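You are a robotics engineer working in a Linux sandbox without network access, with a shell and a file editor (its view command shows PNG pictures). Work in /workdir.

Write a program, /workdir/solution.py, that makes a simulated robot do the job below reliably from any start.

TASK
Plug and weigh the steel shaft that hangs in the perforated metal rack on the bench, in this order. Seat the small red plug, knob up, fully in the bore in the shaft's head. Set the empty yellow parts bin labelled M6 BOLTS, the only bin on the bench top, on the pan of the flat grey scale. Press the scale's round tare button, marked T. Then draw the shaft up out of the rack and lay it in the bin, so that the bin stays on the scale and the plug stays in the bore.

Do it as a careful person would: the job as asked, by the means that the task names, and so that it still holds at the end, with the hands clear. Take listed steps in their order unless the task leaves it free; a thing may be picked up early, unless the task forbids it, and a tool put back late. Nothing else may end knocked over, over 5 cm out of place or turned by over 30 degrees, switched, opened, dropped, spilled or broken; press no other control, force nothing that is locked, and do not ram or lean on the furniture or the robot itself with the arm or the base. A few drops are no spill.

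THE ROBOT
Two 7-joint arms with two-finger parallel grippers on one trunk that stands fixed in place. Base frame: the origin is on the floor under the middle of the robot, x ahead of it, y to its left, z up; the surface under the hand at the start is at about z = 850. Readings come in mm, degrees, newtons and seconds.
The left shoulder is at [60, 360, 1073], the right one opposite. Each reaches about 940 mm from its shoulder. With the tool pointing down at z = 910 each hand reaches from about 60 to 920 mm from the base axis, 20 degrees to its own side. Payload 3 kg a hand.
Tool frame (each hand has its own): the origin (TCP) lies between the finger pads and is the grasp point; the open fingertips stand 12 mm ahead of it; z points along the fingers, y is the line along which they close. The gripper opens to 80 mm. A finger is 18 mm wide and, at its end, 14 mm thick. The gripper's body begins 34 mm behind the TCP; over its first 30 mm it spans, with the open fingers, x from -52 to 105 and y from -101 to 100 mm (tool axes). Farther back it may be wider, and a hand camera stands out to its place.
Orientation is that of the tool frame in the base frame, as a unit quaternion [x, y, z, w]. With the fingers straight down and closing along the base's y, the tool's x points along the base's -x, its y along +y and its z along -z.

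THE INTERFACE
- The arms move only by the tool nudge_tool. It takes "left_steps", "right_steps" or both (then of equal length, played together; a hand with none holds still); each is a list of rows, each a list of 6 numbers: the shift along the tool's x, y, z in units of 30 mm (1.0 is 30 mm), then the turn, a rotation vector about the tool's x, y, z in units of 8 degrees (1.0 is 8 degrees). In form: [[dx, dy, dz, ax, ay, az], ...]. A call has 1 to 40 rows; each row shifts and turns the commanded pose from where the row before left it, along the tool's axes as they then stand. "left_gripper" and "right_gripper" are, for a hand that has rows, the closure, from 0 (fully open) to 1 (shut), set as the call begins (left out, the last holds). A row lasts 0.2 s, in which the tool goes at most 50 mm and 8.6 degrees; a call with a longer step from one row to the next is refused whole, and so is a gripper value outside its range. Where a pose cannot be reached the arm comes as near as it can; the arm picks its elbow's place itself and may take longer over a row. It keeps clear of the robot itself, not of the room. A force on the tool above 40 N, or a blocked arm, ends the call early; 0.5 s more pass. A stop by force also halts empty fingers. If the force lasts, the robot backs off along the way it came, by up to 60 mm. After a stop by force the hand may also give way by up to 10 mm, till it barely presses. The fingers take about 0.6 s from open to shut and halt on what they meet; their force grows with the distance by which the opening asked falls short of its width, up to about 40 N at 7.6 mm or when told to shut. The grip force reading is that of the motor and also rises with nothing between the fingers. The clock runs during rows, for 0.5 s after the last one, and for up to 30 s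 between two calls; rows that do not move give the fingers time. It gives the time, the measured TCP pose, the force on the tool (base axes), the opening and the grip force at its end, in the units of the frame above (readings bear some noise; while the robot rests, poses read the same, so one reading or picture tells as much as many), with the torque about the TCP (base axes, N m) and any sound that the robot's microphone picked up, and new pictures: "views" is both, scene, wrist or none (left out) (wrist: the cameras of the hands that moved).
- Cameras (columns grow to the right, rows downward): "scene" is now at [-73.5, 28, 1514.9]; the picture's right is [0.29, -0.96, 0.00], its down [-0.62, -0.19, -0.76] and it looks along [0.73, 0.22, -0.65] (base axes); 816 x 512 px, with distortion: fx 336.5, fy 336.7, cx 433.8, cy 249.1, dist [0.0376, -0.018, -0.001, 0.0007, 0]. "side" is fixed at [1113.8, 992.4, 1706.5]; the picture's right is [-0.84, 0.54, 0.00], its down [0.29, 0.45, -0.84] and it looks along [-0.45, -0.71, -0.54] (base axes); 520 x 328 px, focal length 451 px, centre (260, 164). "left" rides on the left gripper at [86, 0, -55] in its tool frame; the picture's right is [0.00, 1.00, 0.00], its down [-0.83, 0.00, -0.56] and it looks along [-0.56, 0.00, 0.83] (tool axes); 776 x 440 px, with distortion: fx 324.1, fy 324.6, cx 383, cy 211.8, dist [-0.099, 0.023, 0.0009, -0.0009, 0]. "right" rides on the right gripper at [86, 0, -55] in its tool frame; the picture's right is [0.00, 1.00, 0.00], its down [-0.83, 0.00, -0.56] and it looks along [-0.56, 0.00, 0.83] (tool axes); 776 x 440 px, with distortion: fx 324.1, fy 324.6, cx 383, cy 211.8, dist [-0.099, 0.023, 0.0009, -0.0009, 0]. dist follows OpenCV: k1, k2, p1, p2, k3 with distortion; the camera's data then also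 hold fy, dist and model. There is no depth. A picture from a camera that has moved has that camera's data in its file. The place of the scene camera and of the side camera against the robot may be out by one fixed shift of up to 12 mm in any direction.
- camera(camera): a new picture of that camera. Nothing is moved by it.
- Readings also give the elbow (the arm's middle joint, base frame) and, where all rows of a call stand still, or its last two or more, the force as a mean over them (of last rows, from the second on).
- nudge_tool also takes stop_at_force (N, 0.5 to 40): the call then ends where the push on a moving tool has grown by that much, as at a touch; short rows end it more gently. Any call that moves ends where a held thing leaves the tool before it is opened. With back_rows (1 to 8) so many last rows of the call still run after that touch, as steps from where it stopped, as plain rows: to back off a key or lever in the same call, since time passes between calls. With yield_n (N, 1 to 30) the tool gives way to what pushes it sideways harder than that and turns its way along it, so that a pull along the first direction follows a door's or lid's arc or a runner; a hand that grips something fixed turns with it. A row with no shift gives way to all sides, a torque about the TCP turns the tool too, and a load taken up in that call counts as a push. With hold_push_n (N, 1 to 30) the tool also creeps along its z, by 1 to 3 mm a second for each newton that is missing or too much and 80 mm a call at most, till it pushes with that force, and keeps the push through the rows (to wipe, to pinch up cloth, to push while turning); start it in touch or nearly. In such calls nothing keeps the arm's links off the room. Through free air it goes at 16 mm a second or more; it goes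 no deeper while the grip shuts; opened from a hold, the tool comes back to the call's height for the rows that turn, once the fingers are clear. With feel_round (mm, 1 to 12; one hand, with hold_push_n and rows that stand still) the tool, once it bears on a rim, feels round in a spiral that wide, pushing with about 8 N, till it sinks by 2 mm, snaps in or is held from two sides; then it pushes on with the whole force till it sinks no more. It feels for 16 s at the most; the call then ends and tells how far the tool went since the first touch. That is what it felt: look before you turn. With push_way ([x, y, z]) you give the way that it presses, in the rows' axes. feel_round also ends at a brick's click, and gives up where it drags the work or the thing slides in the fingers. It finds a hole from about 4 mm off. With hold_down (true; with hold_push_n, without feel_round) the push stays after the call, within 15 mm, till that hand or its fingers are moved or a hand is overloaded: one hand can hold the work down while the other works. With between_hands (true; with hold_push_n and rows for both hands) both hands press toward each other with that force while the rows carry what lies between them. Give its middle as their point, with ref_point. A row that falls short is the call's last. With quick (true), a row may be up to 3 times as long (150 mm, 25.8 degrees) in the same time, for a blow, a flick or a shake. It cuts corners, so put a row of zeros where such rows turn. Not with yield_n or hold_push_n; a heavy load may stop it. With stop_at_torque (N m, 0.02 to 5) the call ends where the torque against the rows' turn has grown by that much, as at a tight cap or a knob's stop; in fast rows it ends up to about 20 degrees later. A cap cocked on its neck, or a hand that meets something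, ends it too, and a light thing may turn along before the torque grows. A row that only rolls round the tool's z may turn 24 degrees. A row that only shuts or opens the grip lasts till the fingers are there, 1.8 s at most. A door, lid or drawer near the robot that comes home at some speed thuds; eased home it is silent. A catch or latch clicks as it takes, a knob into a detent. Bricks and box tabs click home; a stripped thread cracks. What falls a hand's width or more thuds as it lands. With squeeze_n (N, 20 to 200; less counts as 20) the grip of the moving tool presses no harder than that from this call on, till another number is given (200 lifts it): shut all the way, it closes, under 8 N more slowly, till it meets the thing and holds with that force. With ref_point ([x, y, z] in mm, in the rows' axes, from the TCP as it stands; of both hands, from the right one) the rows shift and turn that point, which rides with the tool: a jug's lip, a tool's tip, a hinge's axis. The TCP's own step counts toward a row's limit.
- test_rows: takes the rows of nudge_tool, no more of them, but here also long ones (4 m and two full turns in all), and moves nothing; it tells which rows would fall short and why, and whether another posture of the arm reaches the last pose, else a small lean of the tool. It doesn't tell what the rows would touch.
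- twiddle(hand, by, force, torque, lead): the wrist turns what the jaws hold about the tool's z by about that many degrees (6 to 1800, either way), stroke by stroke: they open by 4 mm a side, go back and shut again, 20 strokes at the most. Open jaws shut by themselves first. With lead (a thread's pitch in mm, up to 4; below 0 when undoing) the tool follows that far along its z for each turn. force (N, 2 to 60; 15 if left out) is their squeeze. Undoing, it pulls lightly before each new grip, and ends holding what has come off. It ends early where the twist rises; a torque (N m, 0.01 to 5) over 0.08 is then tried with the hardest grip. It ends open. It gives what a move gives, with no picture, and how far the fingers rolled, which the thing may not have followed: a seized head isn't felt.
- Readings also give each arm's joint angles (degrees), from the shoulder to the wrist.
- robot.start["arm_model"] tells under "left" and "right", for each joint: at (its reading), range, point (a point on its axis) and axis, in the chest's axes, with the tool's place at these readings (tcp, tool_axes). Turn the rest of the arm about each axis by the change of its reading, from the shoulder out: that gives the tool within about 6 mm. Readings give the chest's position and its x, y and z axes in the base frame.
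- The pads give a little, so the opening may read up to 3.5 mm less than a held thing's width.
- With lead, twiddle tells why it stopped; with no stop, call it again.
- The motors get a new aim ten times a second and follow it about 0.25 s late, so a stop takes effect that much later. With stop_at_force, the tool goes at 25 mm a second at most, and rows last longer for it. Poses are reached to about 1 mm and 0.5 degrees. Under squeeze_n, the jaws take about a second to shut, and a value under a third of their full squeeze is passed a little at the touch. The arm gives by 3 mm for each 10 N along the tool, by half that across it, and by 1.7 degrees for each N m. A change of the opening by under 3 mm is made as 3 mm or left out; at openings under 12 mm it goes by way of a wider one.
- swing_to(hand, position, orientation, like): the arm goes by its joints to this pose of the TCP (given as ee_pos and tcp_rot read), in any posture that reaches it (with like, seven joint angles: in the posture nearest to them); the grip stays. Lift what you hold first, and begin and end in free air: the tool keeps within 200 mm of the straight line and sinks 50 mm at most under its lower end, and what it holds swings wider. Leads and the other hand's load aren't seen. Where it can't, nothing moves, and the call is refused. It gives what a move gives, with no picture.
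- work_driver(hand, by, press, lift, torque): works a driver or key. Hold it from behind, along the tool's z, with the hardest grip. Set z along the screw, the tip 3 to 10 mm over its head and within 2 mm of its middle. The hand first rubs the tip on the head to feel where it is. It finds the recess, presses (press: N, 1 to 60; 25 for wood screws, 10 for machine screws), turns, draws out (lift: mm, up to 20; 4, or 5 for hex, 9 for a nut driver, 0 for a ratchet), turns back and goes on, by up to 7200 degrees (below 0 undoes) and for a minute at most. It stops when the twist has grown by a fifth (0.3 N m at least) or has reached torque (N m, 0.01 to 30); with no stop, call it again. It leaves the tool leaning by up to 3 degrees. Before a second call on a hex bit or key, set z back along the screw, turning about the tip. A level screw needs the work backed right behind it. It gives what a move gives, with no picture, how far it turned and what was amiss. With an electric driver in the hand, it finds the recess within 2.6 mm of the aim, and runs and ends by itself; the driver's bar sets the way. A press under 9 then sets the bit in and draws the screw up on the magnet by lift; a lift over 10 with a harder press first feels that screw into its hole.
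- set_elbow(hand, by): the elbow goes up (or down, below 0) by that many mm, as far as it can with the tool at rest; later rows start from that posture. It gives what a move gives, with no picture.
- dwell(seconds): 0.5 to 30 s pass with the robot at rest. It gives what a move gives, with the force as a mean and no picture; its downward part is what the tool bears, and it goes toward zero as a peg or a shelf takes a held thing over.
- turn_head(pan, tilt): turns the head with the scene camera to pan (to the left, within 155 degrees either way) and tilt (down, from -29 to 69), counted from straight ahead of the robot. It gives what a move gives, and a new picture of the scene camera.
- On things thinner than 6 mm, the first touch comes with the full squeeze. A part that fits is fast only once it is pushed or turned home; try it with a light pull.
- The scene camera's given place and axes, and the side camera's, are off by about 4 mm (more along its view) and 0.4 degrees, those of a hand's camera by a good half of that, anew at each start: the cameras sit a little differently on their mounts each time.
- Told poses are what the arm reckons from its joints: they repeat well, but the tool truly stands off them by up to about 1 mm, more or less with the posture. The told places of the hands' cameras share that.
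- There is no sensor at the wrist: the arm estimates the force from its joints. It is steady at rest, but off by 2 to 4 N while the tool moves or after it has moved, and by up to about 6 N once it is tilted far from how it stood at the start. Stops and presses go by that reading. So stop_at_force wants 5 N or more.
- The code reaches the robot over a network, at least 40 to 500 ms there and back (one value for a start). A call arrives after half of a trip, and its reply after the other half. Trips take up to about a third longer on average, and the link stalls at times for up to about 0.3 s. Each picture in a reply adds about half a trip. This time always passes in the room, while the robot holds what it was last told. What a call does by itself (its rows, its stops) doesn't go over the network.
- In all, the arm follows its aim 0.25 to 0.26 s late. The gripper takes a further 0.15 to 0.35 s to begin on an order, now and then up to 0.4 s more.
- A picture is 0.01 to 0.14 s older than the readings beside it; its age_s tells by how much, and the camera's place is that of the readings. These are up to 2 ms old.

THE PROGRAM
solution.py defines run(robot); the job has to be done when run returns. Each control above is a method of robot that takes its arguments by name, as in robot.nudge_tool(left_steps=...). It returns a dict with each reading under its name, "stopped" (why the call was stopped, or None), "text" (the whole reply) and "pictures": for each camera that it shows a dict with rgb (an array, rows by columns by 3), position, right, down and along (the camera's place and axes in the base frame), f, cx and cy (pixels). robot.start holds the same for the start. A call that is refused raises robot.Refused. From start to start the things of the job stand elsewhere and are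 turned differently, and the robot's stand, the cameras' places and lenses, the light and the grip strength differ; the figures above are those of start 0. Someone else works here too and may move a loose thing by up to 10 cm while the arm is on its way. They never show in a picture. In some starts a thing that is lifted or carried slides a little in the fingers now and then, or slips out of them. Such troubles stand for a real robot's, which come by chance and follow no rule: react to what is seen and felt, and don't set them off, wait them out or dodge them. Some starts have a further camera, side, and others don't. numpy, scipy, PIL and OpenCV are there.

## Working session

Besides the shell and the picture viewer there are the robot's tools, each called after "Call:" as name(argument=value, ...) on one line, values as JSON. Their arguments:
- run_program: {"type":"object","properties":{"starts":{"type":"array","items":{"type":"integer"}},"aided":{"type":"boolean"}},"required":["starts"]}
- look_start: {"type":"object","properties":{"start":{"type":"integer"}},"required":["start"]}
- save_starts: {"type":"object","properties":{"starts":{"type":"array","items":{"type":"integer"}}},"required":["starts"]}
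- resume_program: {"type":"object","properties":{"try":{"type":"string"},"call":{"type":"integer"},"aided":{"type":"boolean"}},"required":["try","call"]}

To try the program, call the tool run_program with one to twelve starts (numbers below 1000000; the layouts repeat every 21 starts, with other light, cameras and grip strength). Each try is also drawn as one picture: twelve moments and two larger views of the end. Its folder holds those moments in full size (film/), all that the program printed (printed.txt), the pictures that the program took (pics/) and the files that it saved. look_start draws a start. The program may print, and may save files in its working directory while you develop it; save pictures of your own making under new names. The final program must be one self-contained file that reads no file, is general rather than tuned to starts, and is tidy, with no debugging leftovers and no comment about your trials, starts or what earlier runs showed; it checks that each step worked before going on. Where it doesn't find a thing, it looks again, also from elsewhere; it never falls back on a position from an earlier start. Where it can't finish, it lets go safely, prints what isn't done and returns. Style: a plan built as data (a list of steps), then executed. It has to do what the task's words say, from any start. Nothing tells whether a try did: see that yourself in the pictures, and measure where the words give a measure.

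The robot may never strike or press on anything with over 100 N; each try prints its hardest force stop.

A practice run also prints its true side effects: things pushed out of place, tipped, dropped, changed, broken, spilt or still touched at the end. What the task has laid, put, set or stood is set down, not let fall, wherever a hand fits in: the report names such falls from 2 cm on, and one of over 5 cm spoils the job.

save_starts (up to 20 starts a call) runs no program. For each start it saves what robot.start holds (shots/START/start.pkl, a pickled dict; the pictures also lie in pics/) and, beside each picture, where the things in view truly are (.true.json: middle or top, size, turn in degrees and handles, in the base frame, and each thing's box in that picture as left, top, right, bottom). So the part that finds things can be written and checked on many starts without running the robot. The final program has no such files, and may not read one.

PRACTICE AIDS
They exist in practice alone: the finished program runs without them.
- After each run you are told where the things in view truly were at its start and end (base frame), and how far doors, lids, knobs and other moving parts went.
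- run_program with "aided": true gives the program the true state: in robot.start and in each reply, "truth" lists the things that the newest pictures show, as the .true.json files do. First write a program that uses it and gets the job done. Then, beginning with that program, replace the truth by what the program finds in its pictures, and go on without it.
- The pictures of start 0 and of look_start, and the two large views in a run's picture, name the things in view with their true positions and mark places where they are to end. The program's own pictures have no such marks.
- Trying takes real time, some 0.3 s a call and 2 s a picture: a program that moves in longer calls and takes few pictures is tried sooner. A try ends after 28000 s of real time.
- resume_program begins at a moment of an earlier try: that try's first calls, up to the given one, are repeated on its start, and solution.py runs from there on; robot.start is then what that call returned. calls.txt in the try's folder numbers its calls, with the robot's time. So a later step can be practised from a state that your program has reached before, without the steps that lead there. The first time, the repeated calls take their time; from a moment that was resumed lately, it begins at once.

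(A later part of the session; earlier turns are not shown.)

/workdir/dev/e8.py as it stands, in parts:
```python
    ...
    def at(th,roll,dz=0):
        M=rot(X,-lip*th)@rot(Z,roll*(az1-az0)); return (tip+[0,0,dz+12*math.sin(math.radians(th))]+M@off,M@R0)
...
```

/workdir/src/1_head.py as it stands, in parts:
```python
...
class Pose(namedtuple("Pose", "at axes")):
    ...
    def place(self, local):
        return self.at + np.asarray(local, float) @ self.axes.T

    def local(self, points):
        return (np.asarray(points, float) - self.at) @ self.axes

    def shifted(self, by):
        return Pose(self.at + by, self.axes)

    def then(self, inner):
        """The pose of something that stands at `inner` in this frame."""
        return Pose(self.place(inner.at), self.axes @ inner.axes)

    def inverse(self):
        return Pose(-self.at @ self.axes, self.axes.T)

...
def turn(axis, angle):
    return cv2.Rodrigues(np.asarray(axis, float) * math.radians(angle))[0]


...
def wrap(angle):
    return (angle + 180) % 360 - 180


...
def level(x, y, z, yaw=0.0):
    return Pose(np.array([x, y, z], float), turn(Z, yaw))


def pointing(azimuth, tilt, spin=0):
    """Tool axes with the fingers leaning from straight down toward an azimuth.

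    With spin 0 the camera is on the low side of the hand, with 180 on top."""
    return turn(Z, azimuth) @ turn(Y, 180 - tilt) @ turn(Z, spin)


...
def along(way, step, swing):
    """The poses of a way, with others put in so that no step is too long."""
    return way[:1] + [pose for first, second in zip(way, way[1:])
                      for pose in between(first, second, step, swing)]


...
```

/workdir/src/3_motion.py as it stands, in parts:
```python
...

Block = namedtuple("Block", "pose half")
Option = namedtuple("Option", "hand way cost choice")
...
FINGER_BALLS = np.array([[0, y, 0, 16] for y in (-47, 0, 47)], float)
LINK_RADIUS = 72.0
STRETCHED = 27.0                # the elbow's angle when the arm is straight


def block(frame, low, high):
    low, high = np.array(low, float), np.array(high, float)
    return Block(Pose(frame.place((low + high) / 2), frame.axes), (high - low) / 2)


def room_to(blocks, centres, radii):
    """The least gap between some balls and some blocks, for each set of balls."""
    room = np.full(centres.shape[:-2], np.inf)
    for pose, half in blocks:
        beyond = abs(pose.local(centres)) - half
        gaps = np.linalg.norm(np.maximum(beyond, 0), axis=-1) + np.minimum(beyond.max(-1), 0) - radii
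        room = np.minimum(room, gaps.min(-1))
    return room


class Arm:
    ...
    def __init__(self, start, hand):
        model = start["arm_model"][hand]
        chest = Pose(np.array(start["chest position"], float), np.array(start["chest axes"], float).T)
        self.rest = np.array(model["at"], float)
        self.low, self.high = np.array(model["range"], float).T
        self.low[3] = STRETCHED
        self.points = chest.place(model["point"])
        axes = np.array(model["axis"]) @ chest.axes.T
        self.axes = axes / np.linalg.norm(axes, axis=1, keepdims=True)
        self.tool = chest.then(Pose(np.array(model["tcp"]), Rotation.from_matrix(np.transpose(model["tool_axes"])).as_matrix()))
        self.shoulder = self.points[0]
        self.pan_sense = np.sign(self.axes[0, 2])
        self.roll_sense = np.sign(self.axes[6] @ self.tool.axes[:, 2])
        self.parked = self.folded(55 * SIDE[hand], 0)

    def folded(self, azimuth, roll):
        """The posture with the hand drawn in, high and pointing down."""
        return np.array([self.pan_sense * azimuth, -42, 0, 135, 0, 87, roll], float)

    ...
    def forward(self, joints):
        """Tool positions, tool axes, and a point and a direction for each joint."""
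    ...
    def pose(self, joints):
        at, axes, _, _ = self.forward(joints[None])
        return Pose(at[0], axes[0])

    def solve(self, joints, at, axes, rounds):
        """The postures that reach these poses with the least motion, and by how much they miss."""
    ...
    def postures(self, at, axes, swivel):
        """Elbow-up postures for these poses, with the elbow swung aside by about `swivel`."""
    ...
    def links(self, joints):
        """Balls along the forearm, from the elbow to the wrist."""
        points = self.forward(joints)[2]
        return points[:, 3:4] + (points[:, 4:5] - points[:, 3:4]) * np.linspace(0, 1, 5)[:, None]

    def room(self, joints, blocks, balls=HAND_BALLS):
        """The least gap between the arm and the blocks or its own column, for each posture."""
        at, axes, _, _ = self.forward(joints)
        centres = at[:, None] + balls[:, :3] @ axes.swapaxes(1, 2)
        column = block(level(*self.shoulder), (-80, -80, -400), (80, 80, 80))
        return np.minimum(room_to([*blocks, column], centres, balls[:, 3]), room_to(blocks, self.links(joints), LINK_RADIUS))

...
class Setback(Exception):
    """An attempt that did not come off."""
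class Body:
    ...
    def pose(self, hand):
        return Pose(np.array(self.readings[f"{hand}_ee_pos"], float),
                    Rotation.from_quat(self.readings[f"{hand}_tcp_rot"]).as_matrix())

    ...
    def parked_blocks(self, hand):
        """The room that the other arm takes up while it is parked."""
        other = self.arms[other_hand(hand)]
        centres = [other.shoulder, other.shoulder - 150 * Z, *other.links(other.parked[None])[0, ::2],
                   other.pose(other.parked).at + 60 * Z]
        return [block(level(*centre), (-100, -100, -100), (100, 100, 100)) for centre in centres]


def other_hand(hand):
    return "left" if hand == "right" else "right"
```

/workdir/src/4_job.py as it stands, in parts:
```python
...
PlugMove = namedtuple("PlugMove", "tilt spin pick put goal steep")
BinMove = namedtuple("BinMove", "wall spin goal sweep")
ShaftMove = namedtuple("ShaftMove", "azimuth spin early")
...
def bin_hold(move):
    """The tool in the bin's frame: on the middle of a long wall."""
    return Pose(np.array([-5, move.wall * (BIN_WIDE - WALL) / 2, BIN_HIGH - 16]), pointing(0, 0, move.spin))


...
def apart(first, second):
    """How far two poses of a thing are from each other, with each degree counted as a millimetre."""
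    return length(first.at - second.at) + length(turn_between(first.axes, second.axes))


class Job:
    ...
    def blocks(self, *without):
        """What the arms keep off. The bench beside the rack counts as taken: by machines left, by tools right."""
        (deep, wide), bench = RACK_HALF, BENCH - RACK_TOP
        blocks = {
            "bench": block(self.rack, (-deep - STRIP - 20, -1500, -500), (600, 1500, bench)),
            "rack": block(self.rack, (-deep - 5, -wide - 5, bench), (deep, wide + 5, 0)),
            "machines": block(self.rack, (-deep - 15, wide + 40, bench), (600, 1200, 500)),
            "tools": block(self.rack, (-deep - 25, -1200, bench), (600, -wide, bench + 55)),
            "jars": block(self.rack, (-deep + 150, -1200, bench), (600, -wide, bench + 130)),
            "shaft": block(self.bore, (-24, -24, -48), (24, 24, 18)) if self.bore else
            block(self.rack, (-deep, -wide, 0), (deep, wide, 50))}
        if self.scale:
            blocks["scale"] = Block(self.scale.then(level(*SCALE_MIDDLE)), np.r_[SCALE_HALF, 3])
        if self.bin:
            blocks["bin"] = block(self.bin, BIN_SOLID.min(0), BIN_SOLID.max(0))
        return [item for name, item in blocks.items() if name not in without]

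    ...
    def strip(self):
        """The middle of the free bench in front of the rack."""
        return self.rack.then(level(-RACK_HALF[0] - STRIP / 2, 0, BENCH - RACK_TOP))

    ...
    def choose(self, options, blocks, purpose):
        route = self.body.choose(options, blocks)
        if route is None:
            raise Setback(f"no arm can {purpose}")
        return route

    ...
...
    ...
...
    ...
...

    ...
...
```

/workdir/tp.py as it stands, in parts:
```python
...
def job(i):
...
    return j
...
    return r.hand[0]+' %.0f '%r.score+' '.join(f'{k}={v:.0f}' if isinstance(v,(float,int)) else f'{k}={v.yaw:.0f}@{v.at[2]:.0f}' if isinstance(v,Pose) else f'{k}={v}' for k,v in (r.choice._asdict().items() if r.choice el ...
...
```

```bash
    def settle(self, hand, known, finder, stand):
        """Look at a thing from just above till it is seen twice in one place, following it a little way."""
        for _ in range(5):
            seen = finder(self.body.picture(hand), known)
            if seen is None or apart(seen, known) > 25:
                return seen, False
            if apart(seen, known) < 2.5:
                return seen, True
            known = seen
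            self.body.move(hand, [stand(known)])
        return known, False

    def clear_view(self):
        """Draw the hands straight back from over the bench and fold the arms away."""
        for hand, arm in self.body.arms.items():
            pose = self.body.pose(hand)
            back = arm.pose(arm.folded(0, 0)).at[0] - pose.at[0]
            self.body.move(hand, [pose.shifted(min(back, 0) * X)], gap=OPENING)
            self.park(hand)

    def survey(self):
        """Find the rack, the scale and the bin roughly, and the shaft's bore from close by."""
        self.head_view = self.body.picture("scene")
        try:
            self.rack, heads = self.search("rack", self.rack_and_heads)
            self.scale = self.search("scale", self.scale_on_strip)
            self.bin = self.search("bin", lambda picture: find_bin(picture, self.floor))
            self.plug = next(iter(self.plug_spots(self.head_view)), None)
        finally:
            self.head_view = None
        for head in heads[:6]:
            self.bore = find_bore(self.inspect(head, 240), head, 150)
            if self.bore:
                hole = min(self.rack.place(RACK_HOLES), key=lambda hole: length(hole - head))
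                if length(self.bore.at - head) < 60:
                    self.rack = self.rack.shifted((self.bore.at - hole) * [1, 1, 0])
                return
        raise Setback("the shaft's bore is not to be seen")

    @staticmethod
    def rack_and_heads(picture):
        rack = find_rack(picture)
        return rack and (rack, likely_heads(picture, rack))

    def scale_on_strip(self, picture):
        return find_scale(picture, self.strip(), (STRIP / 2 + 40, 800))

    def view_display(self):
        """Look down on the display from its front, and place the scale by that; gives the picture."""
        for _ in range(3):
            picture = self.inspect(self.scale.place(DISPLAY_AT), 260, self.scale.yaw)
            seen = find_scale(picture, self.scale.then(level(*DISPLAY_AT)), (150, 190))
            if seen:
                self.scale = seen
                return picture
            self.scale = self.search("scale", self.scale_on_strip)
        raise Setback("the scale's display is not to be seen")

    def view_bin(self):
        """Look down into the bin, and place it by that; gives the picture."""
        for _ in range(3):
            picture = self.inspect(self.bin.at + 40 * Z, 350)
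            seen = find_bin(picture, self.floor)
            if seen:
                self.bin = seen
                return picture
            self.bin = self.search("bin", lambda picture: find_bin(picture, self.floor))
        raise Setback("the bin is not to be seen")

    # -- the plug

    def plug_spots(self, picture):
        """Where on the bench or the rack there is something red of the plug's size, the likeliest first."""
        spots = []
        for blob in picture.red_blobs():
            for z in (RACK_TOP, PAN_TOP, BENCH):
                point = picture.on_level(blob.middle, z + 17)[0]
                if self.floor(point) == z:
                    break
            if self.bore and length(picture.on_level(blob.middle, HEAD_TOP + 5)[0] - self.bore.at) < 45:
                point, z = self.bore.at + Z, HEAD_TOP - STEM[1]
            depth, aside, _ = self.strip().local(point)
            if 300 < blob.area * picture.grain(point) ** 2 < 2200 and -160 < depth < 300 and abs(aside) < 1000:
                spots.append((abs(depth), level(*point[:2], z)))
        return [spot for _, spot in sorted(spots, key=lambda pair: pair[0])]

    def plug_in(self, picture, known, within=130):
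        seated = length((known.at - self.bore.at)[:2]) < within and find_seated_plug(picture, self.bore.at)
        return seated or find_loose_plug(picture, known.at, within, self.floor)

    def view_plug(self):
        """Place the plug from close by: where it was last seen, or wherever a search shows something like it."""
        def close_up(spot):
            return self.plug_in(self.inspect(spot.at + 17 * Z, 230), spot)

        def confirmed(picture):
            return next(filter(None, map(close_up, self.plug_spots(picture)[:2])), None)

        known, self.plug = self.plug, None
        self.plug = known and close_up(known) or self.search("plug", confirmed)

    def plug_way(self, move):
        """From above the plug, by the grip and the carry, to above where it was put."""
        hold = plug_hold(move.tilt, move.spin)
        grip = (level(*self.plug.at, move.pick) if is_standing(self.plug) else self.plug).then(hold)
        foot = {"bore": self.bore.at - STEM[1] * Z, "pan": self.scale.at,
                "spot": np.r_[self.plug.at[:2], self.floor(self.plug.at)]}[move.goal]
        put = level(*foot, move.put).then(hold)
        over, lifted = put.shifted(30 * Z), grip.shifted((25 if is_standing(self.plug) else 45) * Z)
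        if move.steep:
            path = [Pose(np.r_[lifted.at[:2], max(lifted.at[2], over.at[2])], lifted.axes)]
        else:
            front = over.shifted(self.rack.axes @ [-100, -30, 0]) if move.goal == "bore" else over
            half = between(lifted, front, length(front.at - lifted.at) / 2 + 1, 360)[0]
            path = [half.shifted(min(lifted.at[2] - half.at[2], 0) / 2 * Z), front]
        return [grip.shifted(100 * Z), grip.shifted(32 * Z), grip, lifted, *path, over, put, put.shifted(100 * Z)]

    def plug_route(self):
        """Into the bore if one hand can do that; else onto its foot, where the next attempt can take it."""
        standing = is_standing(self.plug)
        in_bore = length((self.plug.at - self.bore.at)[:2]) < 8
        holds = [(15, 180), (30, 180), (45, 180)] if standing else [(30, 0), (45, 180), (55, 180)]
        stages = [["bore"], ["pan"]] if standing else [["spot", "pan"]]
        for goals, steep in itertools.product(stages, (True,) if in_bore else (False, True)):
            options = []
            for (hand, arm), (tilt, spin), goal in itertools.product(self.body.arms.items(), holds, goals):
                target = {"bore": self.bore, "pan": self.scale, "spot": self.plug}[goal]
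                puts = (0, 25, -25, 50) if standing else range(-180, 180, 30)
                for pick, put in itertools.product((0, 25, -25, 50, 80) if standing else (0,), puts):
                    move = PlugMove(tilt, spin, arm.bearing(self.plug.at) + pick * SIDE[hand],
                                    arm.bearing(target.at) + put * SIDE[hand], goal, steep)
                    cost = abs(tilt - 28) / 8 + (abs(pick) + abs(put)) / 60 + 3 * (goal == "pan")
                    options.append(Option(hand, self.plug_way(move), cost, move))
            route = self.body.choose(options, self.blocks("shaft") if goals == ["bore"] else self.blocks())
            if route:
                return route
        raise Setback("no arm can take the plug")

    def sight_bore(self, hand, over):
        """Place the bore as this hand's camera shows it from where the plug will be offered to it."""
        if self.sighting and self.sighting[0] == hand and length(turn_between(self.sighting[1], over.axes)) < 20:
            return
        self.begin(self.choose([Option(hand, [over.shifted(50 * Z), over], 0, None)], self.blocks(), "look into the bore"))
        self.body.move(hand, [over], gap=OPENING)
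        self.bore = find_bore(self.body.picture(hand), self.bore.at, 30) or self.bore
        self.sighting = hand, over.axes
        self.rise(hand, 50)

    def take_plug(self, route):
        hand, move = route.hand, route.choice

        def hover(plug):
            self.plug = plug
            return self.plug_way(move)[1]

        self.begin(route)
        self.body.move(hand, [hover(self.plug)], gap=44)
        standing = is_standing(self.plug)
        self.plug, still = self.settle(hand, self.plug, self.plug_in, hover)
        if not still or standing != is_standing(self.plug):
            raise Setback("the plug has moved")
        way = self.plug_way(move)
        self.body.move(hand, [way[2].shifted(22 * Z)], within=1.2)
        if self.body.feel(hand, [way[2]], 8)["stopped"]:
            raise Setback("the fingers met something on their way down to the plug")
        self.body.grip(hand, 0)
        self.check_hold(hand, PLUG_GAP, "plug")
        return way

    def seat_plug(self):
        self.view_plug()
        route = self.plug_route()
        hand, move = route.hand, route.choice
        in_bore = length((self.plug.at - self.bore.at)[:2]) < 8
        if move.goal == "bore" and not in_bore:
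            self.sight_bore(hand, route.way[-3])
        *path, put, above = self.take_plug(route)[3:]
        if not in_bore:
            self.plug = None
            self.carry(hand, path, PLUG_GAP, "plug")
            if move.goal == "bore":
                self.insert_plug(hand, move, put)
        self.body.feel(hand, [self.body.pose(hand).shifted(-15 * Z if move.goal == "bore" else -40 * Z)],
                       25 if move.goal == "bore" else 6)
        self.check_hold(hand, PLUG_GAP, "plug")
        self.release(hand, 44)
        self.rise(hand, 30)
        self.body.move(hand, [above])
        self.plug = level(*put.then(plug_hold(move.tilt, move.spin).inverse()).at)

    def insert_plug(self, hand, move, put):
        """From above the bore: line the plug up as it is seen in the fingers, and lower it in."""
        tool, hold = self.body.pose(hand), plug_hold(move.tilt, move.spin)
        held = find_held_plug(self.body.picture(hand), tool, hold)
        if held:
            put = put.then(hold.inverse()).then(held.inverse()).then(tool)
        self.carry(hand, [put.shifted(24 * Z)], PLUG_GAP, "plug", within=1.0)
        self.body.feel(hand, [put.shifted(-4 * Z)], 10)
        self.check_hold(hand, PLUG_GAP, "plug")
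        if self.body.pose(hand).at[2] > put.at[2] + 8:
            self.body.nudge(hand, np.zeros((3, 6)), hold_push_n=12, feel_round=5, push_way=(-put.axes[2]).tolist())
            self.check_hold(hand, PLUG_GAP, "plug")
        if self.body.pose(hand).at[2] > put.at[2] + 8:
            self.sighting = None
            self.rise(hand, 40)
            self.carry(hand, [put.shifted(30 * Z).shifted((self.scale.at - self.bore.at) * [1, 1, 0])], PLUG_GAP, "plug")
            raise Setback("the plug did not enter the bore")

    def plug_is_seated(self):
        if length((self.plug.at - self.bore.at)[:2]) > 8:
            return False
        hand = min(SIDE, key=lambda hand: length(self.body.pose(hand).at - self.bore.at))
        return find_seated_plug(self.body.picture(hand), self.bore.at) is not None

    # -- the bin

    def bin_way(self, move):
        """From above the bin, by the grip and a low carry that turns it clear of the rack, to above its goal."""
        start, goal = self.rack.inverse().then(self.bin), self.rack.inverse().then(move.goal)
        height = max(start.at[2] + 20, goal.at[2] + 16, PAN_TOP + 16 - RACK_TOP)
        path = [level(*start.at[:2], height, start.yaw)]
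        for share in np.linspace(0, 1, 10):
            x, y, _ = start.at + share * (goal.at - start.at)
            yaw = start.yaw + move.sweep * min(share * 1.25, 1)
            reach = (BIN_SOLID @ turn(Z, yaw)[0]).max()
            path.append(level(min(x, -RACK_HALF[0] - 38 - reach), y, height, yaw))
        path.append(level(*goal.at[:2], height, goal.yaw))
        poses = [self.bin.shifted(130 * Z), self.bin.shifted(55 * Z), self.bin,
                 *(self.rack.then(pose) for pose in path), move.goal, move.goal.shifted(130 * Z)]
        return [pose.then(bin_hold(move)) for pose in poses]

    def bin_route(self):
        """Onto the pan, across it, with the lip where the shaft can be laid over it; else turned half way."""
        goals = []
        for lip in (90, -90):
            goal = self.scale.then(level(0, 0, 0, lip))
            lay = self.shaft_route(goal)
            if lay:
                goals.append((goal, -lay.score))
        aside = self.scale.local(self.bin.at)[1]
        y = self.strip().local(self.scale.place([0, math.copysign(max(abs(aside), 210), aside), 0]))[1]
        halfway = [(self.strip().then(level(-25, y, 0, yaw)), 0) for yaw in (0, 180)]
        for stage in (goals, [pair for pair in halfway if apart(pair[0], self.bin) > 40]):
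            options = []
            for hand, wall, spin, (goal, cost) in itertools.product(SIDE, (1, -1), (0, 180), stage):
                short = wrap(goal.yaw - self.bin.yaw)
                for sweep in (short, short - math.copysign(360, short)):
                    if abs(sweep) < 230:
                        move = BinMove(wall, spin, goal, sweep)
                        options.append(Option(hand, self.bin_way(move), cost + abs(sweep) / 30, move))
            route = self.body.choose(options, self.blocks("bin"))
            if route:
                return route
        raise Setback("no arm can take the bin")

    def place_bin(self):
        self.view_display()
        self.view_bin()
        route = self.bin_route()
        hand, move = route.hand, route.choice

        def hover(pose):
            self.bin = pose
            return self.bin_way(move)[1]

        self.begin(route)
        self.body.move(hand, [hover(self.bin)], gap=60)
        seen, still = self.settle(hand, self.bin, refit_bin, hover)
        self.bin = seen or self.bin
        if not still:
            raise Setback("the bin has moved")
        _, _, grip, *path, put, above = self.bin_way(move)
        self.body.move(hand, [grip.shifted(35 * Z)], within=2)
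        if self.body.feel(hand, [grip], 8)["stopped"]:
            raise Setback("the fingers met something on their way down to the bin's wall")
        self.body.grip(hand, 0)
        try:
            self.check_hold(hand, WALL_GAP, "bin")
            self.carry(hand, path, WALL_GAP, "bin", step=30, within=2)
            self.body.feel(hand, [put.shifted(-8 * Z)], 6)
        finally:
            self.bin = level(*self.body.pose(hand).then(bin_hold(move).inverse()).at[:2], move.goal.at[2],
                             self.body.pose(hand).then(bin_hold(move).inverse()).yaw)
        self.release(hand, 36)
        self.rise(hand, 45)
        self.body.move(hand, [above])

    def bin_is_on_pan(self):
        self.view_bin()
        return self.bin_is_centred(10)

    def bin_is_centred(self, within):
        placed = self.scale.inverse().then(self.bin)
        return length(placed.at[:2]) < within and abs(abs(placed.yaw) - 90) < within * 0.6

    # -- the tare button

    def tare_way(self, axes):
        """Shut fingers come down on the button with their lowest edge."""
        edge = np.array([math.copysign(9, -axes[2, 0]), 0, 12])
        touch = Pose(self.scale.place(BUTTON_AT) - axes @ edge, axes)
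        return [touch.shifted(self.scale.axes @ [-40, 0, 130]), touch.shifted(15 * Z), touch.shifted(-8 * Z)]

    def press_tare(self):
        if text_width(self.view_display(), self.scale) is None:
            raise Setback("the scale's display cannot be read")
        aims = [(pointing(self.scale.yaw + aside, tilt, spin), abs(aside) / 5 + abs(tilt - 30) / 10)
                for aside, tilt, spin in itertools.product((0, 12, -12), (25, 35, 45), (0, 180))]
        route = self.choose([Option(hand, self.tare_way(axes), cost, None) for hand in SIDE for axes, cost in aims],
                            self.blocks("scale"), "reach the tare button")
        hand, (above, near, pressed) = route.hand, route.way
        self.begin(route)
        self.body.move(hand, [near], gap=0, within=2)
        self.body.feel(hand, [pressed], 8)
        self.rise(hand, 25)
        self.body.move(hand, [above])
        self.body.grip(hand, OPENING)

    def scale_is_tared(self):
        """With the bin on it, the display shows a lone nought."""
        width = text_width(self.view_display(), self.scale)
        return width is not None and 22 < width < 35

    # -- the shaft

    def shaft_draw(self, move):
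        """To the head, and up with it till the tip is clear of the rack."""
        grip = level(*(self.bore.at - SHAFT_LENGTH * Z), move.azimuth).then(shaft_hold(move))
        back = -grip.axes[:, 2]
        return [grip.shifted(75 * back + 45 * Z), grip.shifted(35 * back), grip,
                grip.shifted((RACK_TOP + 16 - HEAD_TOP + SHAFT_LENGTH) * Z)]

    def shaft_pose(self, move, bin_pose, lean, rise):
        """The tool with the shaft's tip `rise` above the bin's floor, and its head leaning toward the lip."""
        roll = wrap(move.azimuth - bin_pose.yaw) * (1 - move.early) * max(1 - lean / 50, 0)
        tip = [TIP_REST + 17 * max(1 - lean / 30, 0), 0, WALL + rise + TIP_RADIUS * math.sin(math.radians(lean))]
        return bin_pose.then(Pose(np.array(tip), turn(Y, lean) @ turn(Z, roll))).then(shaft_hold(move))

    def shaft_route(self, bin_pose):
        options = []
        for (hand, arm), spin, aside, early in itertools.product(
                self.body.arms.items(), (180, 0), range(-60, 76, 15), (0, 0.5, 1)):
            move = ShaftMove(arm.bearing(self.bore.at) + aside * SIDE[hand], spin, early)
            if abs(wrap(move.azimuth - bin_pose.yaw)) < 170:
                way = [*self.shaft_draw(move), self.shaft_pose(move, bin_pose, 0, RACK_TOP + 13 - PAN_TOP),
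                       *(self.shaft_pose(move, bin_pose, lean, 3) for lean in (0, 10, 20, 30, 40, 50, 66, 82))]
                options.append(Option(hand, [*way, way[-1].shifted(150 * Z)], 3 * (spin == 0) + early, move))
        low_bin = block(bin_pose, BIN_SOLID.min(0), BIN_SOLID.max(0) * [1, 1, 0.4])
        return self.body.choose(options, [*self.blocks("bin", "shaft"), low_bin])

    def lay_shaft(self):
        self.view_bin()
        if not self.bin_is_centred(25):
            raise Setback("the bin no longer stands on the pan")
        route = self.shaft_route(self.bin)
        if route is None:
            raise Setback("no arm can lay the shaft in the bin")
        hand, move = route.hand, route.choice
        self.begin(route)
        plug = find_seated_plug(self.body.picture(hand), self.bore.at)
        if plug is None:
            raise Setback("the plugged shaft is not in the rack")
        self.bore = plug.shifted(STEM[1] * Z)
        _, near, grip, drawn = self.shaft_draw(move)
        self.body.move(hand, [near], gap=OPENING, within=1.5)
        if self.body.feel(hand, [grip], 8)["stopped"]:
            self.body.move(hand, [near])
            raise Setback("the hand met something on its way to the shaft's head")
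        self.body.grip(hand, 0)
        self.check_hold(hand, HEAD_GAP, "shaft")
        self.carry(hand, [drawn], HEAD_GAP, "shaft", step=30)
        self.carry(hand, [self.shaft_pose(move, self.bin, 0, rise) for rise in (RACK_TOP + 13 - PAN_TOP, 22)],
                   HEAD_GAP, "shaft")
        upright = self.shaft_pose(move, self.bin, 0, 0)
        self.body.feel(hand, [upright.shifted(-8 * Z)], 6)
        self.check_hold(hand, HEAD_GAP, "shaft")
        slid = self.body.pose(hand).at[2] - upright.at[2]

        def leaning(lean):
            shaft = turn(self.bin.axes[:, 1], lean) @ Z
            return self.shaft_pose(move, self.bin, lean, 3).shifted(slid * shaft)

        self.carry(hand, [leaning(lean) for lean in range(0, 71, 5)], HEAD_GAP, "shaft", step=20, swing=6)
        self.body.feel(hand, [leaning(lean) for lean in (74, 78, 82)], 8)
        self.release(hand, 56)
        self.rise(hand, 60)
        self.rise(hand, 100)

    def shaft_is_in_bin(self):
        return True

    def hands_clear(self):
        for hand in SIDE:
            self.park(hand)


Step = namedtuple("Step", "name act check tries")

PLAN = [
    Step("clear the view", Job.clear_view, None, 2),
    Step("find the things", Job.survey, None, 2),
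    Step("seat the plug in the shaft's bore", Job.seat_plug, Job.plug_is_seated, 12),
    Step("set the bin on the scale", Job.place_bin, Job.bin_is_on_pan, 10),
    Step("press the tare button", Job.press_tare, Job.scale_is_tared, 3),
    Step("lay the shaft in the bin", Job.lay_shaft, Job.shaft_is_in_bin, 4),
    Step("draw the hands clear", Job.hands_clear, None, 2),
]


def perform(job, step):
    """Try a step till its check holds; after each setback the hands are made safe."""
    for _ in range(step.tries):
        try:
            step.act(job)
            if step.check is None or step.check(job):
                return True
        except Setback as setback:
            print(f"{step.name}: {setback}")
            job.make_safe()
    return False


def run(robot):
    job = Job(robot)
    for index, step in enumerate(PLAN):
        if not perform(job, step):
            print("Not done:", "; ".join(rest.name for rest in PLAN[index:]))
            return
    print("Done.")
E
python - <<'E'
s=open('/workdir/src/4_job.py').read().replace('else \\\\\n','else \\\n')
open('/workdir/src/4_job.py','w').write(s)
E
cat > tp.py <<'E'
# offline planner test with true places
import json,pickle,glob,time,sys
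exec(''.join(open(f).read() for f in sorted(glob.glob('src/[1234]*.py'))))
np.set_printoptions(precision=1,suppress=True,linewidth=200)
def truth(i):
    T={}
    for f in glob.glob(f'shots/{i}/pics/*.true.json'):
        for t in json.load(open(f))['things']: T[t['name']]=t
    return T
class Fake:
    def __init__(s,i): s.start=pickle.load(open(f'shots/{i}/start.pkl','rb'))
def job(i):
    T=truth(i); j=Job(Fake(i)); sh=np.array(T['steel shaft']['centre'])
    j.rack=level(sh[0]+125,sh[1]+40,RACK_TOP); j.bore=level(*sh[:2],HEAD_TOP); j.scale=level(*T['kitchen scale pan']['top'])
    b=T['yellow parts bin']; j.bin=level(*b['centre'][:2],BENCH,b['yaw']-90); j.plug=level(*T['red bore plug']['centre'][:2],BENCH)
    for h,a in j.body.arms.items(): j.body.readings[h+'_joint angles']=a.parked
    return j
def show(r):
    if r is None: return 'NONE'
    return r.hand[0]+' %.0f '%r.score+' '.join(f'{k}={v:.0f}' if isinstance(v,(float,int)) else f'{k}={v.yaw:.0f}@{v.at[2]:.0f}' if isinstance(v,Pose) else f'{k}={v}' for k,v in (r.choice._asdict().items() if r.choice else []))
def tryit(f):
    try: return f()
    except Setback as e: return None
if __name__=='__main__':
  for i in map(int,sys.argv[1:]) if sys.argv[1:] else range(21):
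    j=job(i); t=time.time(); r=tryit(j.plug_route); print(i,j.bore.at[:2],'PLUG',show(r),'%.1fs'%(time.time()-t))
    if r and r.choice.goal=='pan': j.plug=j.scale; print('      then',show(tryit(j.plug_route)))
    print('    LAY',[show(j.shaft_route(j.scale.then(level(0,0,0,lip)))) for lip in (90,-90)])
    for k in range(3):
        t=time.time(); r=tryit(j.bin_route); print('    BIN %.0f'%j.bin.yaw,show(r),'%.1fs'%(time.time()-t))
        if r is None: break
        j.bin=r.choice.goal
        if j.bin.at[2]>860: break
    aims = [(pointing(j.scale.yaw + aside, tilt, spin), abs(aside) / 5 + abs(tilt - 30) / 10) for aside, tilt, spin in itertools.product((0, 12, -12), (25, 35, 45), (0, 180))]
    print('    TARE',show(j.body.choose([Option(hand, j.tare_way(axes), cost, None) for hand in SIDE for axes, cost in aims], j.blocks("scale"))))
E
python tp.py
```

```text
0 [800. 182.] PLUG l 19 tilt=30 spin=180 pick=-23 put=-14 goal=bore steep=0 0.7s
    LAY ['l 11 azimuth=1 spin=180 early=0', 'r 9 azimuth=21 spin=180 early=0']
    BIN 82 l 32 wall=1 spin=180 goal=90@868 sweep=8 2.3s
    TARE l 12 
1 [ 550. -368.] PLUG r 1 tilt=15 spin=180 pick=-132 put=-1 goal=bore steep=1 0.8s
    LAY ['r 5 azimuth=29 spin=180 early=0', 'r 7 azimuth=-61 spin=180 early=1']
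    BIN -161 l 15 wall=-1 spin=0 goal=0@850 sweep=161 2.8s
    BIN 0 l 14 wall=-1 spin=0 goal=180@850 sweep=-180 2.5s
    BIN 180 l 14 wall=1 spin=180 goal=0@850 sweep=-180 2.6s
    TARE r 2 
2 [650. 232.] PLUG r 19 tilt=30 spin=180 pick=-33 put=45 goal=bore steep=0 0.8s
    LAY ['l 11 azimuth=18 spin=180 early=0', 'r 12 azimuth=0 spin=180 early=0']
    BIN -93 r 32 wall=-1 spin=180 goal=-90@868 sweep=3 2.7s
    TARE r 7 
3 [700. 282.] PLUG l 19 tilt=30 spin=180 pick=-32 put=18 goal=bore steep=0 0.7s
    LAY ['l 11 azimuth=8 spin=180 early=0', 'r 11 azimuth=15 spin=180 early=0']
    BIN -65 l 22 wall=-1 spin=0 goal=-90@868 sweep=-25 2.5s
    TARE l 6 
4 [900. 182.] PLUG r 16 tilt=30 spin=180 pick=-27 put=26 goal=pan steep=0 1.3s
      then l 18 tilt=45 spin=180 pick=-5 put=-12 goal=bore steep=0
    LAY ['l 11 azimuth=3 spin=180 early=0', 'NONE']
    BIN -85 l 18 wall=-1 spin=0 goal=0@850 sweep=85 1.8s
    BIN 0 l 27 wall=1 spin=180 goal=90@868 sweep=90 1.6s
    TARE l 13 
5 [600.  82.] PLUG l 19 tilt=30 spin=180 pick=-35 put=-27 goal=bore steep=0 0.8s
    LAY ['l 11 azimuth=3 spin=180 early=0', 'r 12 azimuth=9 spin=180 early=0']
    BIN 120 r 22 wall=1 spin=0 goal=90@868 sweep=-30 2.6s
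    TARE l 9 
6 [800. 182.] PLUG l 19 tilt=30 spin=180 pick=-30 put=-14 goal=bore steep=0 0.7s
    LAY ['l 11 azimuth=1 spin=180 early=0', 'r 9 azimuth=21 spin=180 early=0']
    BIN 13 l 28 wall=1 spin=180 goal=90@868 sweep=77 1.9s
    TARE l 12 
7 [900. 182.] PLUG r 16 tilt=30 spin=180 pick=-27 put=26 goal=pan steep=0 1.1s
      then l 16 tilt=45 spin=180 pick=50 put=13 goal=bore steep=0
    LAY ['l 11 azimuth=3 spin=180 early=0', 'NONE']
    BIN -109 l 18 wall=-1 spin=180 goal=180@850 sweep=-71 1.8s
    BIN 180 l 29 wall=1 spin=180 goal=90@868 sweep=-90 1.5s
    TARE l 13 
8 [800. 282.] PLUG l 19 tilt=30 spin=180 pick=-27 put=-6 goal=bore steep=0 0.7s
    LAY ['l 11 azimuth=9 spin=180 early=0', 'l 6 azimuth=-21 spin=0 early=0']
    BIN 118 l 31 wall=1 spin=180 goal=90@868 sweep=-28 1.8s
    TARE r 10 
9 [550. 232.] PLUG l 18 tilt=30 spin=180 pick=-42 put=35 goal=bore steep=0 0.7s
    LAY ['l 11 azimuth=15 spin=180 early=0', 'r 12 azimuth=5 spin=180 early=0']
    BIN 107 r 24 wall=1 spin=0 goal=90@868 sweep=-17 2.3s
    TARE r 6 
10 [750. 232.] PLUG l 19 tilt=30 spin=180 pick=-28 put=-11 goal=bore steep=0 0.7s
    LAY ['l 11 azimuth=4 spin=180 early=0', 'r 12 azimuth=11 spin=180 early=0']
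    BIN 90 l 32 wall=1 spin=180 goal=90@868 sweep=0 2.2s
    TARE l 8 
11 [ 750. -168.] PLUG r 8 tilt=30 spin=180 pick=-31 put=16 goal=bore steep=0 0.4s
    LAY ['r -1 azimuth=31 spin=0 early=0', 'r 12 azimuth=1 spin=180 early=0']
    BIN 101 r 19 wall=1 spin=0 goal=90@868 sweep=-11 2.3s
    TARE r 1 
12 [750. 332.] PLUG l 19 tilt=30 spin=180 pick=4 put=23 goal=bore steep=0 0.6s
    LAY ['l 11 azimuth=13 spin=180 early=0', 'l 8 azimuth=-17 spin=0 early=0']
    BIN -137 l 26 wall=-1 spin=0 goal=-90@868 sweep=47 1.7s
    TARE r 10 
13 [750. -68.] PLUG r 19 tilt=30 spin=180 pick=-60 put=23 goal=bore steep=0 0.4s
    LAY ['NONE', 'r 12 azimuth=-7 spin=180 early=0']
    BIN -87 r 33 wall=-1 spin=180 goal=-90@868 sweep=-3 1.9s
    TARE l 15 
14 [750.  82.] PLUG r 19 tilt=30 spin=180 pick=-51 put=33 goal=bore steep=0 0.6s
    LAY ['l 11 azimuth=8 spin=180 early=0', 'r 12 azimuth=3 spin=180 early=0']
    BIN -35 l 31 wall=-1 spin=0 goal=-90@868 sweep=-55 2.5s
    TARE l 12 
15 [ 550. -368.] PLUG r 4 tilt=15 spin=180 pick=-58 put=-1 goal=bore steep=0 0.4s
    LAY ['r 8 azimuth=29 spin=180 early=1', 'r 7 azimuth=-61 spin=180 early=1']
    BIN 100 l 17 wall=1 spin=180 goal=0@850 sweep=-100 2.2s
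    BIN 0 l 14 wall=1 spin=180 goal=180@850 sweep=180 2.3s
    BIN 180 l 14 wall=1 spin=180 goal=0@850 sweep=-180 2.2s
    TARE r 2 
16 [ 750. -168.] PLUG r 19 tilt=30 spin=180 pick=-88 put=16 goal=bore steep=0 0.5s
    LAY ['r -1 azimuth=31 spin=0 early=0', 'r 12 azimuth=1 spin=180 early=0']
    BIN -44 r 31 wall=-1 spin=0 goal=-90@868 sweep=-46 2.2s
    TARE r 1 
17 [550.  32.] PLUG l 19 tilt=30 spin=180 pick=-17 put=-34 goal=bore steep=0 0.6s
    LAY ['r 7 azimuth=99 spin=180 early=0', 'l 11 azimuth=11 spin=180 early=0']
    BIN 100 r 17 wall=1 spin=0 goal=180@850 sweep=80 2.3s
    BIN 180 l 13 wall=1 spin=180 goal=90@868 sweep=-90 1.9s
    TARE NONE
18 [600. 282.] PLUG l 19 tilt=30 spin=180 pick=-39 put=17 goal=bore steep=0 0.6s
    LAY ['l 10 azimuth=22 spin=180 early=0', 'r 12 azimuth=5 spin=180 early=0']
    BIN -69 r 31 wall=-1 spin=180 goal=-90@868 sweep=-21 2.1s
    TARE l 6 
19 [600.  82.] PLUG l 19 tilt=30 spin=180 pick=-44 put=-27 goal=bore steep=0 0.5s
    LAY ['l 11 azimuth=3 spin=180 early=0', 'r 12 azimuth=9 spin=180 early=0']
    BIN -113 NONE 2.1s
    TARE l 19 
20 [800.  82.] PLUG l 19 tilt=30 spin=180 pick=-2 put=-21 goal=bore steep=0 0.7s
    LAY ['l 11 azimuth=9 spin=180 early=0', 'r 12 azimuth=1 spin=180 early=0']
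    BIN -11 l 31 wall=-1 spin=0 goal=-90@868 sweep=-79 2.5s
    TARE l 13 
```

```bash
cd /workdir; python - <<'E'
s=open('src/3_motion.py').read()
s=s.replace('Block = namedtuple("Block", "pose half")','Block = namedtuple("Block", "pose half padding", defaults=[0])')
s=s.replace('for pose, half in blocks:','for pose, half, padding in blocks:').replace('room = np.minimum(room, gaps.min(-1))','room = np.minimum(room, gaps.min(-1) - padding)')
s=s.replace('''        column = block(level(*self.shoulder), (-80, -80, -400), (80, 80, 80))
        return np.minimum(room_to([*blocks, column], centres''','''        return np.minimum(room_to([*blocks, self.column], centres''')
s=s.replace('''        self.parked = self.folded''','''        self.column = Block(level(*self.shoulder).shifted(-170 * Z), 170 * Z, 66)
        self.parked = self.folded''')
a=s.index('        centres = [other.shoulder'); b=s.index('def other_hand')
s=s[:a]+'''        centres = [*other.links(other.parked[None])[0], other.pose(other.parked).at + 70 * Z]
        return [other.column, Block(level(*other.shoulder, -PARK_AZIMUTH * SIDE[hand]), 72 * Y, 58),
                *(Block(level(*centre), 0 * Z, 110) for centre in centres[::2] + centres[-1:])]


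'''+s[b:]
s=s.replace('self.folded(55 * SIDE[hand], 0)','self.folded(PARK_AZIMUTH * SIDE[hand], 0)').replace('LINK_RADIUS = 72.0\n','LINK_RADIUS = 72.0\nPARK_AZIMUTH = 55.0\n')
open('src/3_motion.py','w').write(s)
s=open('src/4_job.py').read()
s=s.replace('"wall spin goal sweep")','"wall spin tilt goal sweep under_way higher")')
s=s.replace('pointing(0, 0, move.spin))','pointing(0, move.tilt, move.spin))')
a=s.index('    def bin_way'); b=s.index('    def place_bin')
s=s[:a]+'''    def bin_way(self, move):
        """From above the bin, by the grip and a low carry that turns it clear of the rack, to above its goal.

        It turns by `under_way` before it travels and by the rest of `sweep` after; with None, as it travels."""
        start, goal = self.rack.inverse().then(self.bin), self.rack.inverse().then(move.goal)
        height = max(start.at[2] + 20, PAN_TOP + 16 - RACK_TOP) + move.higher
        stations = [(0, 0), (0.8, move.sweep), (1, move.sweep)] if move.under_way is None else \\
            [(0, 0), (0, move.under_way), (1, move.under_way), (1, move.sweep)]
        path = [level(*start.at[:2], height, start.yaw)]
        for first, second in zip(stations, stations[1:]):
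            for share, angle in np.linspace(first, second, 2 + int(abs(second[1] - first[1]) / 15)):
                x, y, _ = start.at + share * (goal.at - start.at)
                reach = (BIN_SOLID @ turn(Z, start.yaw + angle)[0]).max()
                path.append(level(min(x, -RACK_HALF[0] - 36 - reach), y, height, start.yaw + angle))
        path += [level(*goal.at[:2], height, goal.yaw), goal.shifted(16 * Z)]
        path = [pose for pose, following in zip(path, [*path[1:], goal]) if apart(pose, following) > 0.1]
        poses = [self.bin.shifted(130 * Z), self.bin.shifted(55 * Z), self.bin,
                 *(self.rack.then(pose) for pose in path), move.goal, move.goal.shifted(130 * Z)]
        return [pose.then(bin_hold(move)) for pose in poses]

    def bin_options(self, goals, plain):
        for wall, spin, (goal, cost) in itertools.product((1, -1), (0, 180), goals):
            short = wrap(goal.yaw - self.bin.yaw)
            crosswise = [wrap(self.rack.yaw + yaw - self.bin.yaw) for yaw in (0, 180)]
            for sweep in (sweep for sweep in (short, short - math.copysign(360, short)) if abs(sweep) < 230):
                for under_way, tilt, higher in itertools.product(*(
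                        ([None, 0, sweep], [0], [0]) if plain else ([None, 0, sweep, *crosswise], [0, 15, -15], [0, 35]))):
                    move = BinMove(wall, spin, tilt, goal, sweep, under_way, higher)
                    turning = abs(sweep) if under_way is None else 20 + abs(under_way) + abs(sweep - under_way)
                    if turning < 260:
                        way = self.bin_way(move)
                        for hand in SIDE:
                            yield Option(hand, way, cost + turning / 30 + abs(tilt) / 8 + higher / 10, move)

    def bin_route(self):
        """Onto the pan, across it, with the lip where the shaft can be laid over it; else turned part way."""
        goals = [self.scale.then(level(0, 0, 0, lip)) for lip in (90, -90)]
        goals = [(goal, -lay.score) for goal in goals for lay in [self.shaft_route(goal)] if lay]
        aside = self.scale.local(self.bin.at)[1]
        y = self.strip().local(self.scale.place([0, math.copysign(max(abs(aside), 210), aside), 0]))[1]
        part_way = [(self.strip().then(level(-25, y, 0, yaw)), 0) for yaw in (0, 180)]
        part_way = [pair for pair in part_way if apart(pair[0], self.bin) > 40]
        for stage, plain in itertools.product((goals, part_way), (True, False)):
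            route = self.body.choose(list(self.bin_options(stage, plain)), self.blocks("bin"), 8 if plain else 4)
            if route:
                return route
        raise Setback("no arm can take the bin")

'''+s[b:]
open('src/4_job.py','w').write(s)
E
python tp.py 1 15 17 19 4 7 11 | grep -v -E 'LAY|then'
```

```text
1 [ 550. -368.] PLUG r 1 tilt=15 spin=180 pick=-132 put=-1 goal=bore steep=1 0.7s
    BIN -161 r 9 wall=1 spin=180 tilt=15 goal=90@868 sweep=-109 under_way=0 higher=0 3.9s
    TARE r 2 
15 [ 550. -368.] PLUG r 4 tilt=15 spin=180 pick=-58 put=-1 goal=bore steep=0 0.3s
    BIN 100 r -1 wall=1 spin=0 tilt=-15 goal=90@868 sweep=-10 under_way=-100 higher=0 5.2s
    TARE r 2 
17 [550.  32.] PLUG l 19 tilt=30 spin=180 pick=-17 put=-34 goal=bore steep=0 0.6s
    BIN 100 r 13 wall=1 spin=0 tilt=-15 goal=90@868 sweep=-10 under_way=None higher=0 5.9s
    TARE NONE
19 [600.  82.] PLUG l 19 tilt=30 spin=180 pick=-44 put=-27 goal=bore steep=0 0.5s
    BIN -113 r 18 wall=-1 spin=180 tilt=-15 goal=-90@868 sweep=23 under_way=None higher=0 4.9s
    TARE l 9 
4 [900. 182.] PLUG r 16 tilt=30 spin=180 pick=-27 put=26 goal=pan steep=0 1.3s
    BIN -85 l 18 wall=-1 spin=0 tilt=0 goal=0@850 sweep=85 under_way=None higher=0 4.2s
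    BIN 0 l 27 wall=1 spin=180 tilt=0 goal=90@868 sweep=90 under_way=None higher=0 1.5s
    TARE l 13 
7 [900. 182.] PLUG r 16 tilt=30 spin=180 pick=-27 put=26 goal=pan steep=0 1.2s
    BIN -109 l 18 wall=-1 spin=180 tilt=0 goal=180@850 sweep=-71 under_way=None higher=0 3.9s
    BIN 180 l 29 wall=1 spin=180 tilt=0 goal=90@868 sweep=-90 under_way=None higher=0 1.5s
    TARE l 13 
11 [ 750. -168.] PLUG r 8 tilt=30 spin=180 pick=-31 put=16 goal=bore steep=0 0.4s
    BIN 101 r 19 wall=1 spin=0 tilt=0 goal=90@868 sweep=-11 under_way=None higher=0 2.5s
    TARE r 1 
```

```bash
cd /workdir; cat > diag.py <<'E'
from tp import *
NAMES=None
def named(j,hand,*without):
    names=[n for n in ['bench','rack','machines','tools','jars','shaft','scale','bin'] if n not in without]
    B=dict(zip(names,j.blocks(*without)))
    for k,b in enumerate(j.body.parked_blocks(hand)): B[f'other{k}']=b
    return B
def diag(j,hand,way,B,swivel=0):
    A=j.body.arms[hand]; way=along(way,70,14)
    q,m=A.postures(way[0].at[None],way[0].axes[None],swivel); worst={}
    def put(n,v,k):
        if n not in worst or v<worst[n][0]: worst[n]=(v,k)
    for k,p in enumerate(way):
        q2,m=A.solve(q,p.at[None],p.axes[None],4); put('jerk',45-abs(q2-q).max(),k); q=q2
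        lim=np.minimum(q-A.low,A.high-q)[0]; put(f'J{lim.argmin()+1}',lim.min(),k)
        if m[0]>2: put('miss',-m[0],k)
        at,axes,_,_=A.forward(q); c=at[:,None]+HAND_BALLS[:,:3]@axes.swapaxes(1,2)
        for n,b in {**B,'col':A.column}.items():
            g=[room_to([b],c[:,i:i+1],HAND_BALLS[i,3])[0] for i in range(len(HAND_BALLS))]
            put(f'{n}/h{np.argmin(g)}' if min(g)<25 else n,min(g),k)
            if n!='col': put(n+'/arm',room_to([b],A.links(q),LINK_RADIUS)[0],k)
    return ' '.join(f'{n}={v:.0f}@{k}' for n,(v,k) in sorted(worst.items(),key=lambda t:t[1][0])[:4] if v<25)+f' /{len(way)}'
if __name__=='__main__':
  for i,hand in ((17,'left'),(11,'right'),(1,'right'),(0,'left')):
    j=job(i); j.bin=j.scale.then(level(0,0,0,90))
    for aside,tilt in ((0,25),(0,35),(0,45),(-12,35),(12,35)):
        print(i,aside,tilt,diag(j,hand,j.tare_way(pointing(aside,tilt,0)),named(j,hand,'scale')),' || ',diag(j,hand,j.tare_way(pointing(aside,tilt,180)),named(j,hand,'scale')))
  for i in (1,15,11):
    j=job(i); r=j.plug_route(); print(i,show(r),diag(j,r.hand,r.way,named(j,r.hand,'shaft')))
    r=j.bin_route(); print(i,show(r),diag(j,r.hand,r.way,named(j,r.hand,'bin')))
  for i in (0,1,11):
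    j=job(i)
    for lip in (90,-90):
        r=j.shaft_route(j.scale.then(level(0,0,0,lip))); print(i,show(r),diag(j,r.hand,r.way,named(j,r.hand,'bin','shaft')))
E
python diag.py
```

```text
17 0 25 other1/h29=-12@3 other1/h18=-4@0 other1/h28=-1@1 bin/h23=-1@3 /4  ||  other1/h29=-12@3 bin/h25=-6@3 other1/h22=-4@0 other1/h28=-1@1 /4
17 0 35 other1/h29=-28@3 other1/h28=-19@1 other1/h18=-16@0 J7=4@3 /4  ||  other1/h29=-28@3 other1/h28=-19@1 other1/h22=-16@0 bin/h25=3@3 /4
17 0 45 other1/h28=-29@1 other1/h29=-27@2 other1/h18=-27@0 miss=-6@3 /4  ||  other1/h28=-29@1 other1/h29=-27@2 other1/h22=-27@0 bin/h25=9@3 /4
17 -12 35 other1/h18=-28@0 other1/h28=0@1 other1/h29=0@3 bin/h8=3@3 /4  ||  other1/h22=-28@0 other1/h28=0@1 other1/h29=0@3 bin/h25=3@3 /4
17 12 35 other1/h29=-54@3 other1/h28=-37@1 other1/h27=-16@0 J7=0@3 /4  ||  other1/h29=-54@3 other1/h28=-37@1 other1/h27=-16@0 bin/h25=3@3 /4
11 0 25 miss=-4@2 jerk=-4@2 bin/h23=-1@3 J4=4@0 /4  ||  bin/h25=-6@3 miss=-4@2 jerk=-4@2 J4=4@0 /4
11 0 35 jerk=-25@2 miss=-22@0 J4=0@0 J6=3@3 /4  ||  jerk=-28@2 miss=-22@0 J4=0@0 bin/h25=3@3 /4
11 0 45 miss=-74@3 jerk=-7@2 bench/h9=-4@3 J4=0@0 /4  ||  miss=-89@0 jerk=-15@2 bin/h25=-9@3 bench/h8=-1@3 /4
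11 -12 35 miss=-34@0 J4=0@0 J6=1@3 bin/h8=3@3 /4  ||  miss=-34@0 J4=0@0 J6=1@3 bin/h25=3@3 /4
11 12 35 jerk=-3@2 J4=1@0 J6=6@3 bin/h1=10@3 /4  ||  miss=-10@0 jerk=-0@2 J4=0@0 J7=0@1 /4
1 0 25 bin/h23=-1@3 J4=3@1 /4  ||  bin/h25=-6@3 J4=3@1 bin/h9=13@2 /4
1 0 35 J4=2@1 bin/h23=15@3 jerk=24@2 bench/h25=25@3 /4  ||  J4=2@1 bin/h25=3@3 bin/h15=23@2 jerk=24@2 /4
1 0 45 J4=2@1 bench/h25=19@3 /4  ||  J4=2@1 bin/h25=9@3 /4
1 -12 35 miss=-20@1 J4=0@0 bin/h8=3@3 jerk=14@2 /4  ||  miss=-20@1 J4=0@0 bin/h25=3@3 bin/h9=3@2 /4
1 12 35 J4=6@1 bin/h1=10@2 bench/h25=23@3 /4  ||  bin/h25=3@3 J4=6@1 bin/h16=10@2 /4
0 0 25 bin/h23=-1@3 /4  ||  bin/h25=-6@3 bin/h15=13@2 /4
0 0 35 bin/h23=15@3 J7=16@3 bench/h25=25@3 /4  ||  bin/h25=3@3 bin/h15=23@2 /4
0 0 45 miss=-4@3 J7=0@2 bench/h25=18@3 /4  ||  bin/h25=9@3 /4
0 -12 35 bin/h8=3@3 J7=21@3 bench/h25=23@3 /4  ||  bin/h25=3@3 bin/h9=3@2 /4
0 12 35 bin/h1=10@3 J7=11@3 bench/h25=23@3 /4  ||  bin/h25=3@3 bin/h16=10@2 /4
1 r 1 tilt=15 spin=180 pick=-132 put=-1 goal=bore steep=1 tools/h0=5@2 /20
1 r 9 wall=1 spin=180 tilt=15 goal=90@868 sweep=-109 under_way=0 higher=0 J4=11@8 /24
15 r 4 tilt=15 spin=180 pick=-58 put=-1 goal=bore steep=0 J7=8@9 rack/h9=10@7 tools/h9=21@2 /17
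15 r -1 wall=1 spin=0 tilt=-15 goal=90@868 sweep=-10 under_way=-100 higher=0 J4=2@30 /37
11 r 8 tilt=30 spin=180 pick=-31 put=16 goal=bore steep=0 tools/h18=11@2 rack/h9=24@7 tools/h0=25@3 /18
11 r 19 wall=1 spin=0 tilt=0 goal=90@868 sweep=-11 under_way=None higher=0  /16
0 l 11 azimuth=1 spin=180 early=0 rack/h22=13@27 rack/h23=14@3 rack/h17=16@28 rack/h8=21@24 /31
0 r 9 azimuth=21 spin=180 early=0 rack/h23=12@3 jerk=18@7 J4=21@6 rack/h0=22@23 /30
1 r 5 azimuth=29 spin=180 early=0 J4=6@27 rack/h23=10@3 rack/h22=13@27 rack/h17=16@25 /31
1 r 7 azimuth=-61 spin=180 early=1 rack/h23=10@3 J4=10@12 rack/h0=22@18 /25
11 r -1 azimuth=31 spin=0 early=0 rack/h25=4@3 rack/h18=13@27 rack/h0=16@28 rack/h9=21@24 /31
11 r 12 azimuth=1 spin=180 early=0 rack/h23=14@3 rack/h0=22@18 /25
```

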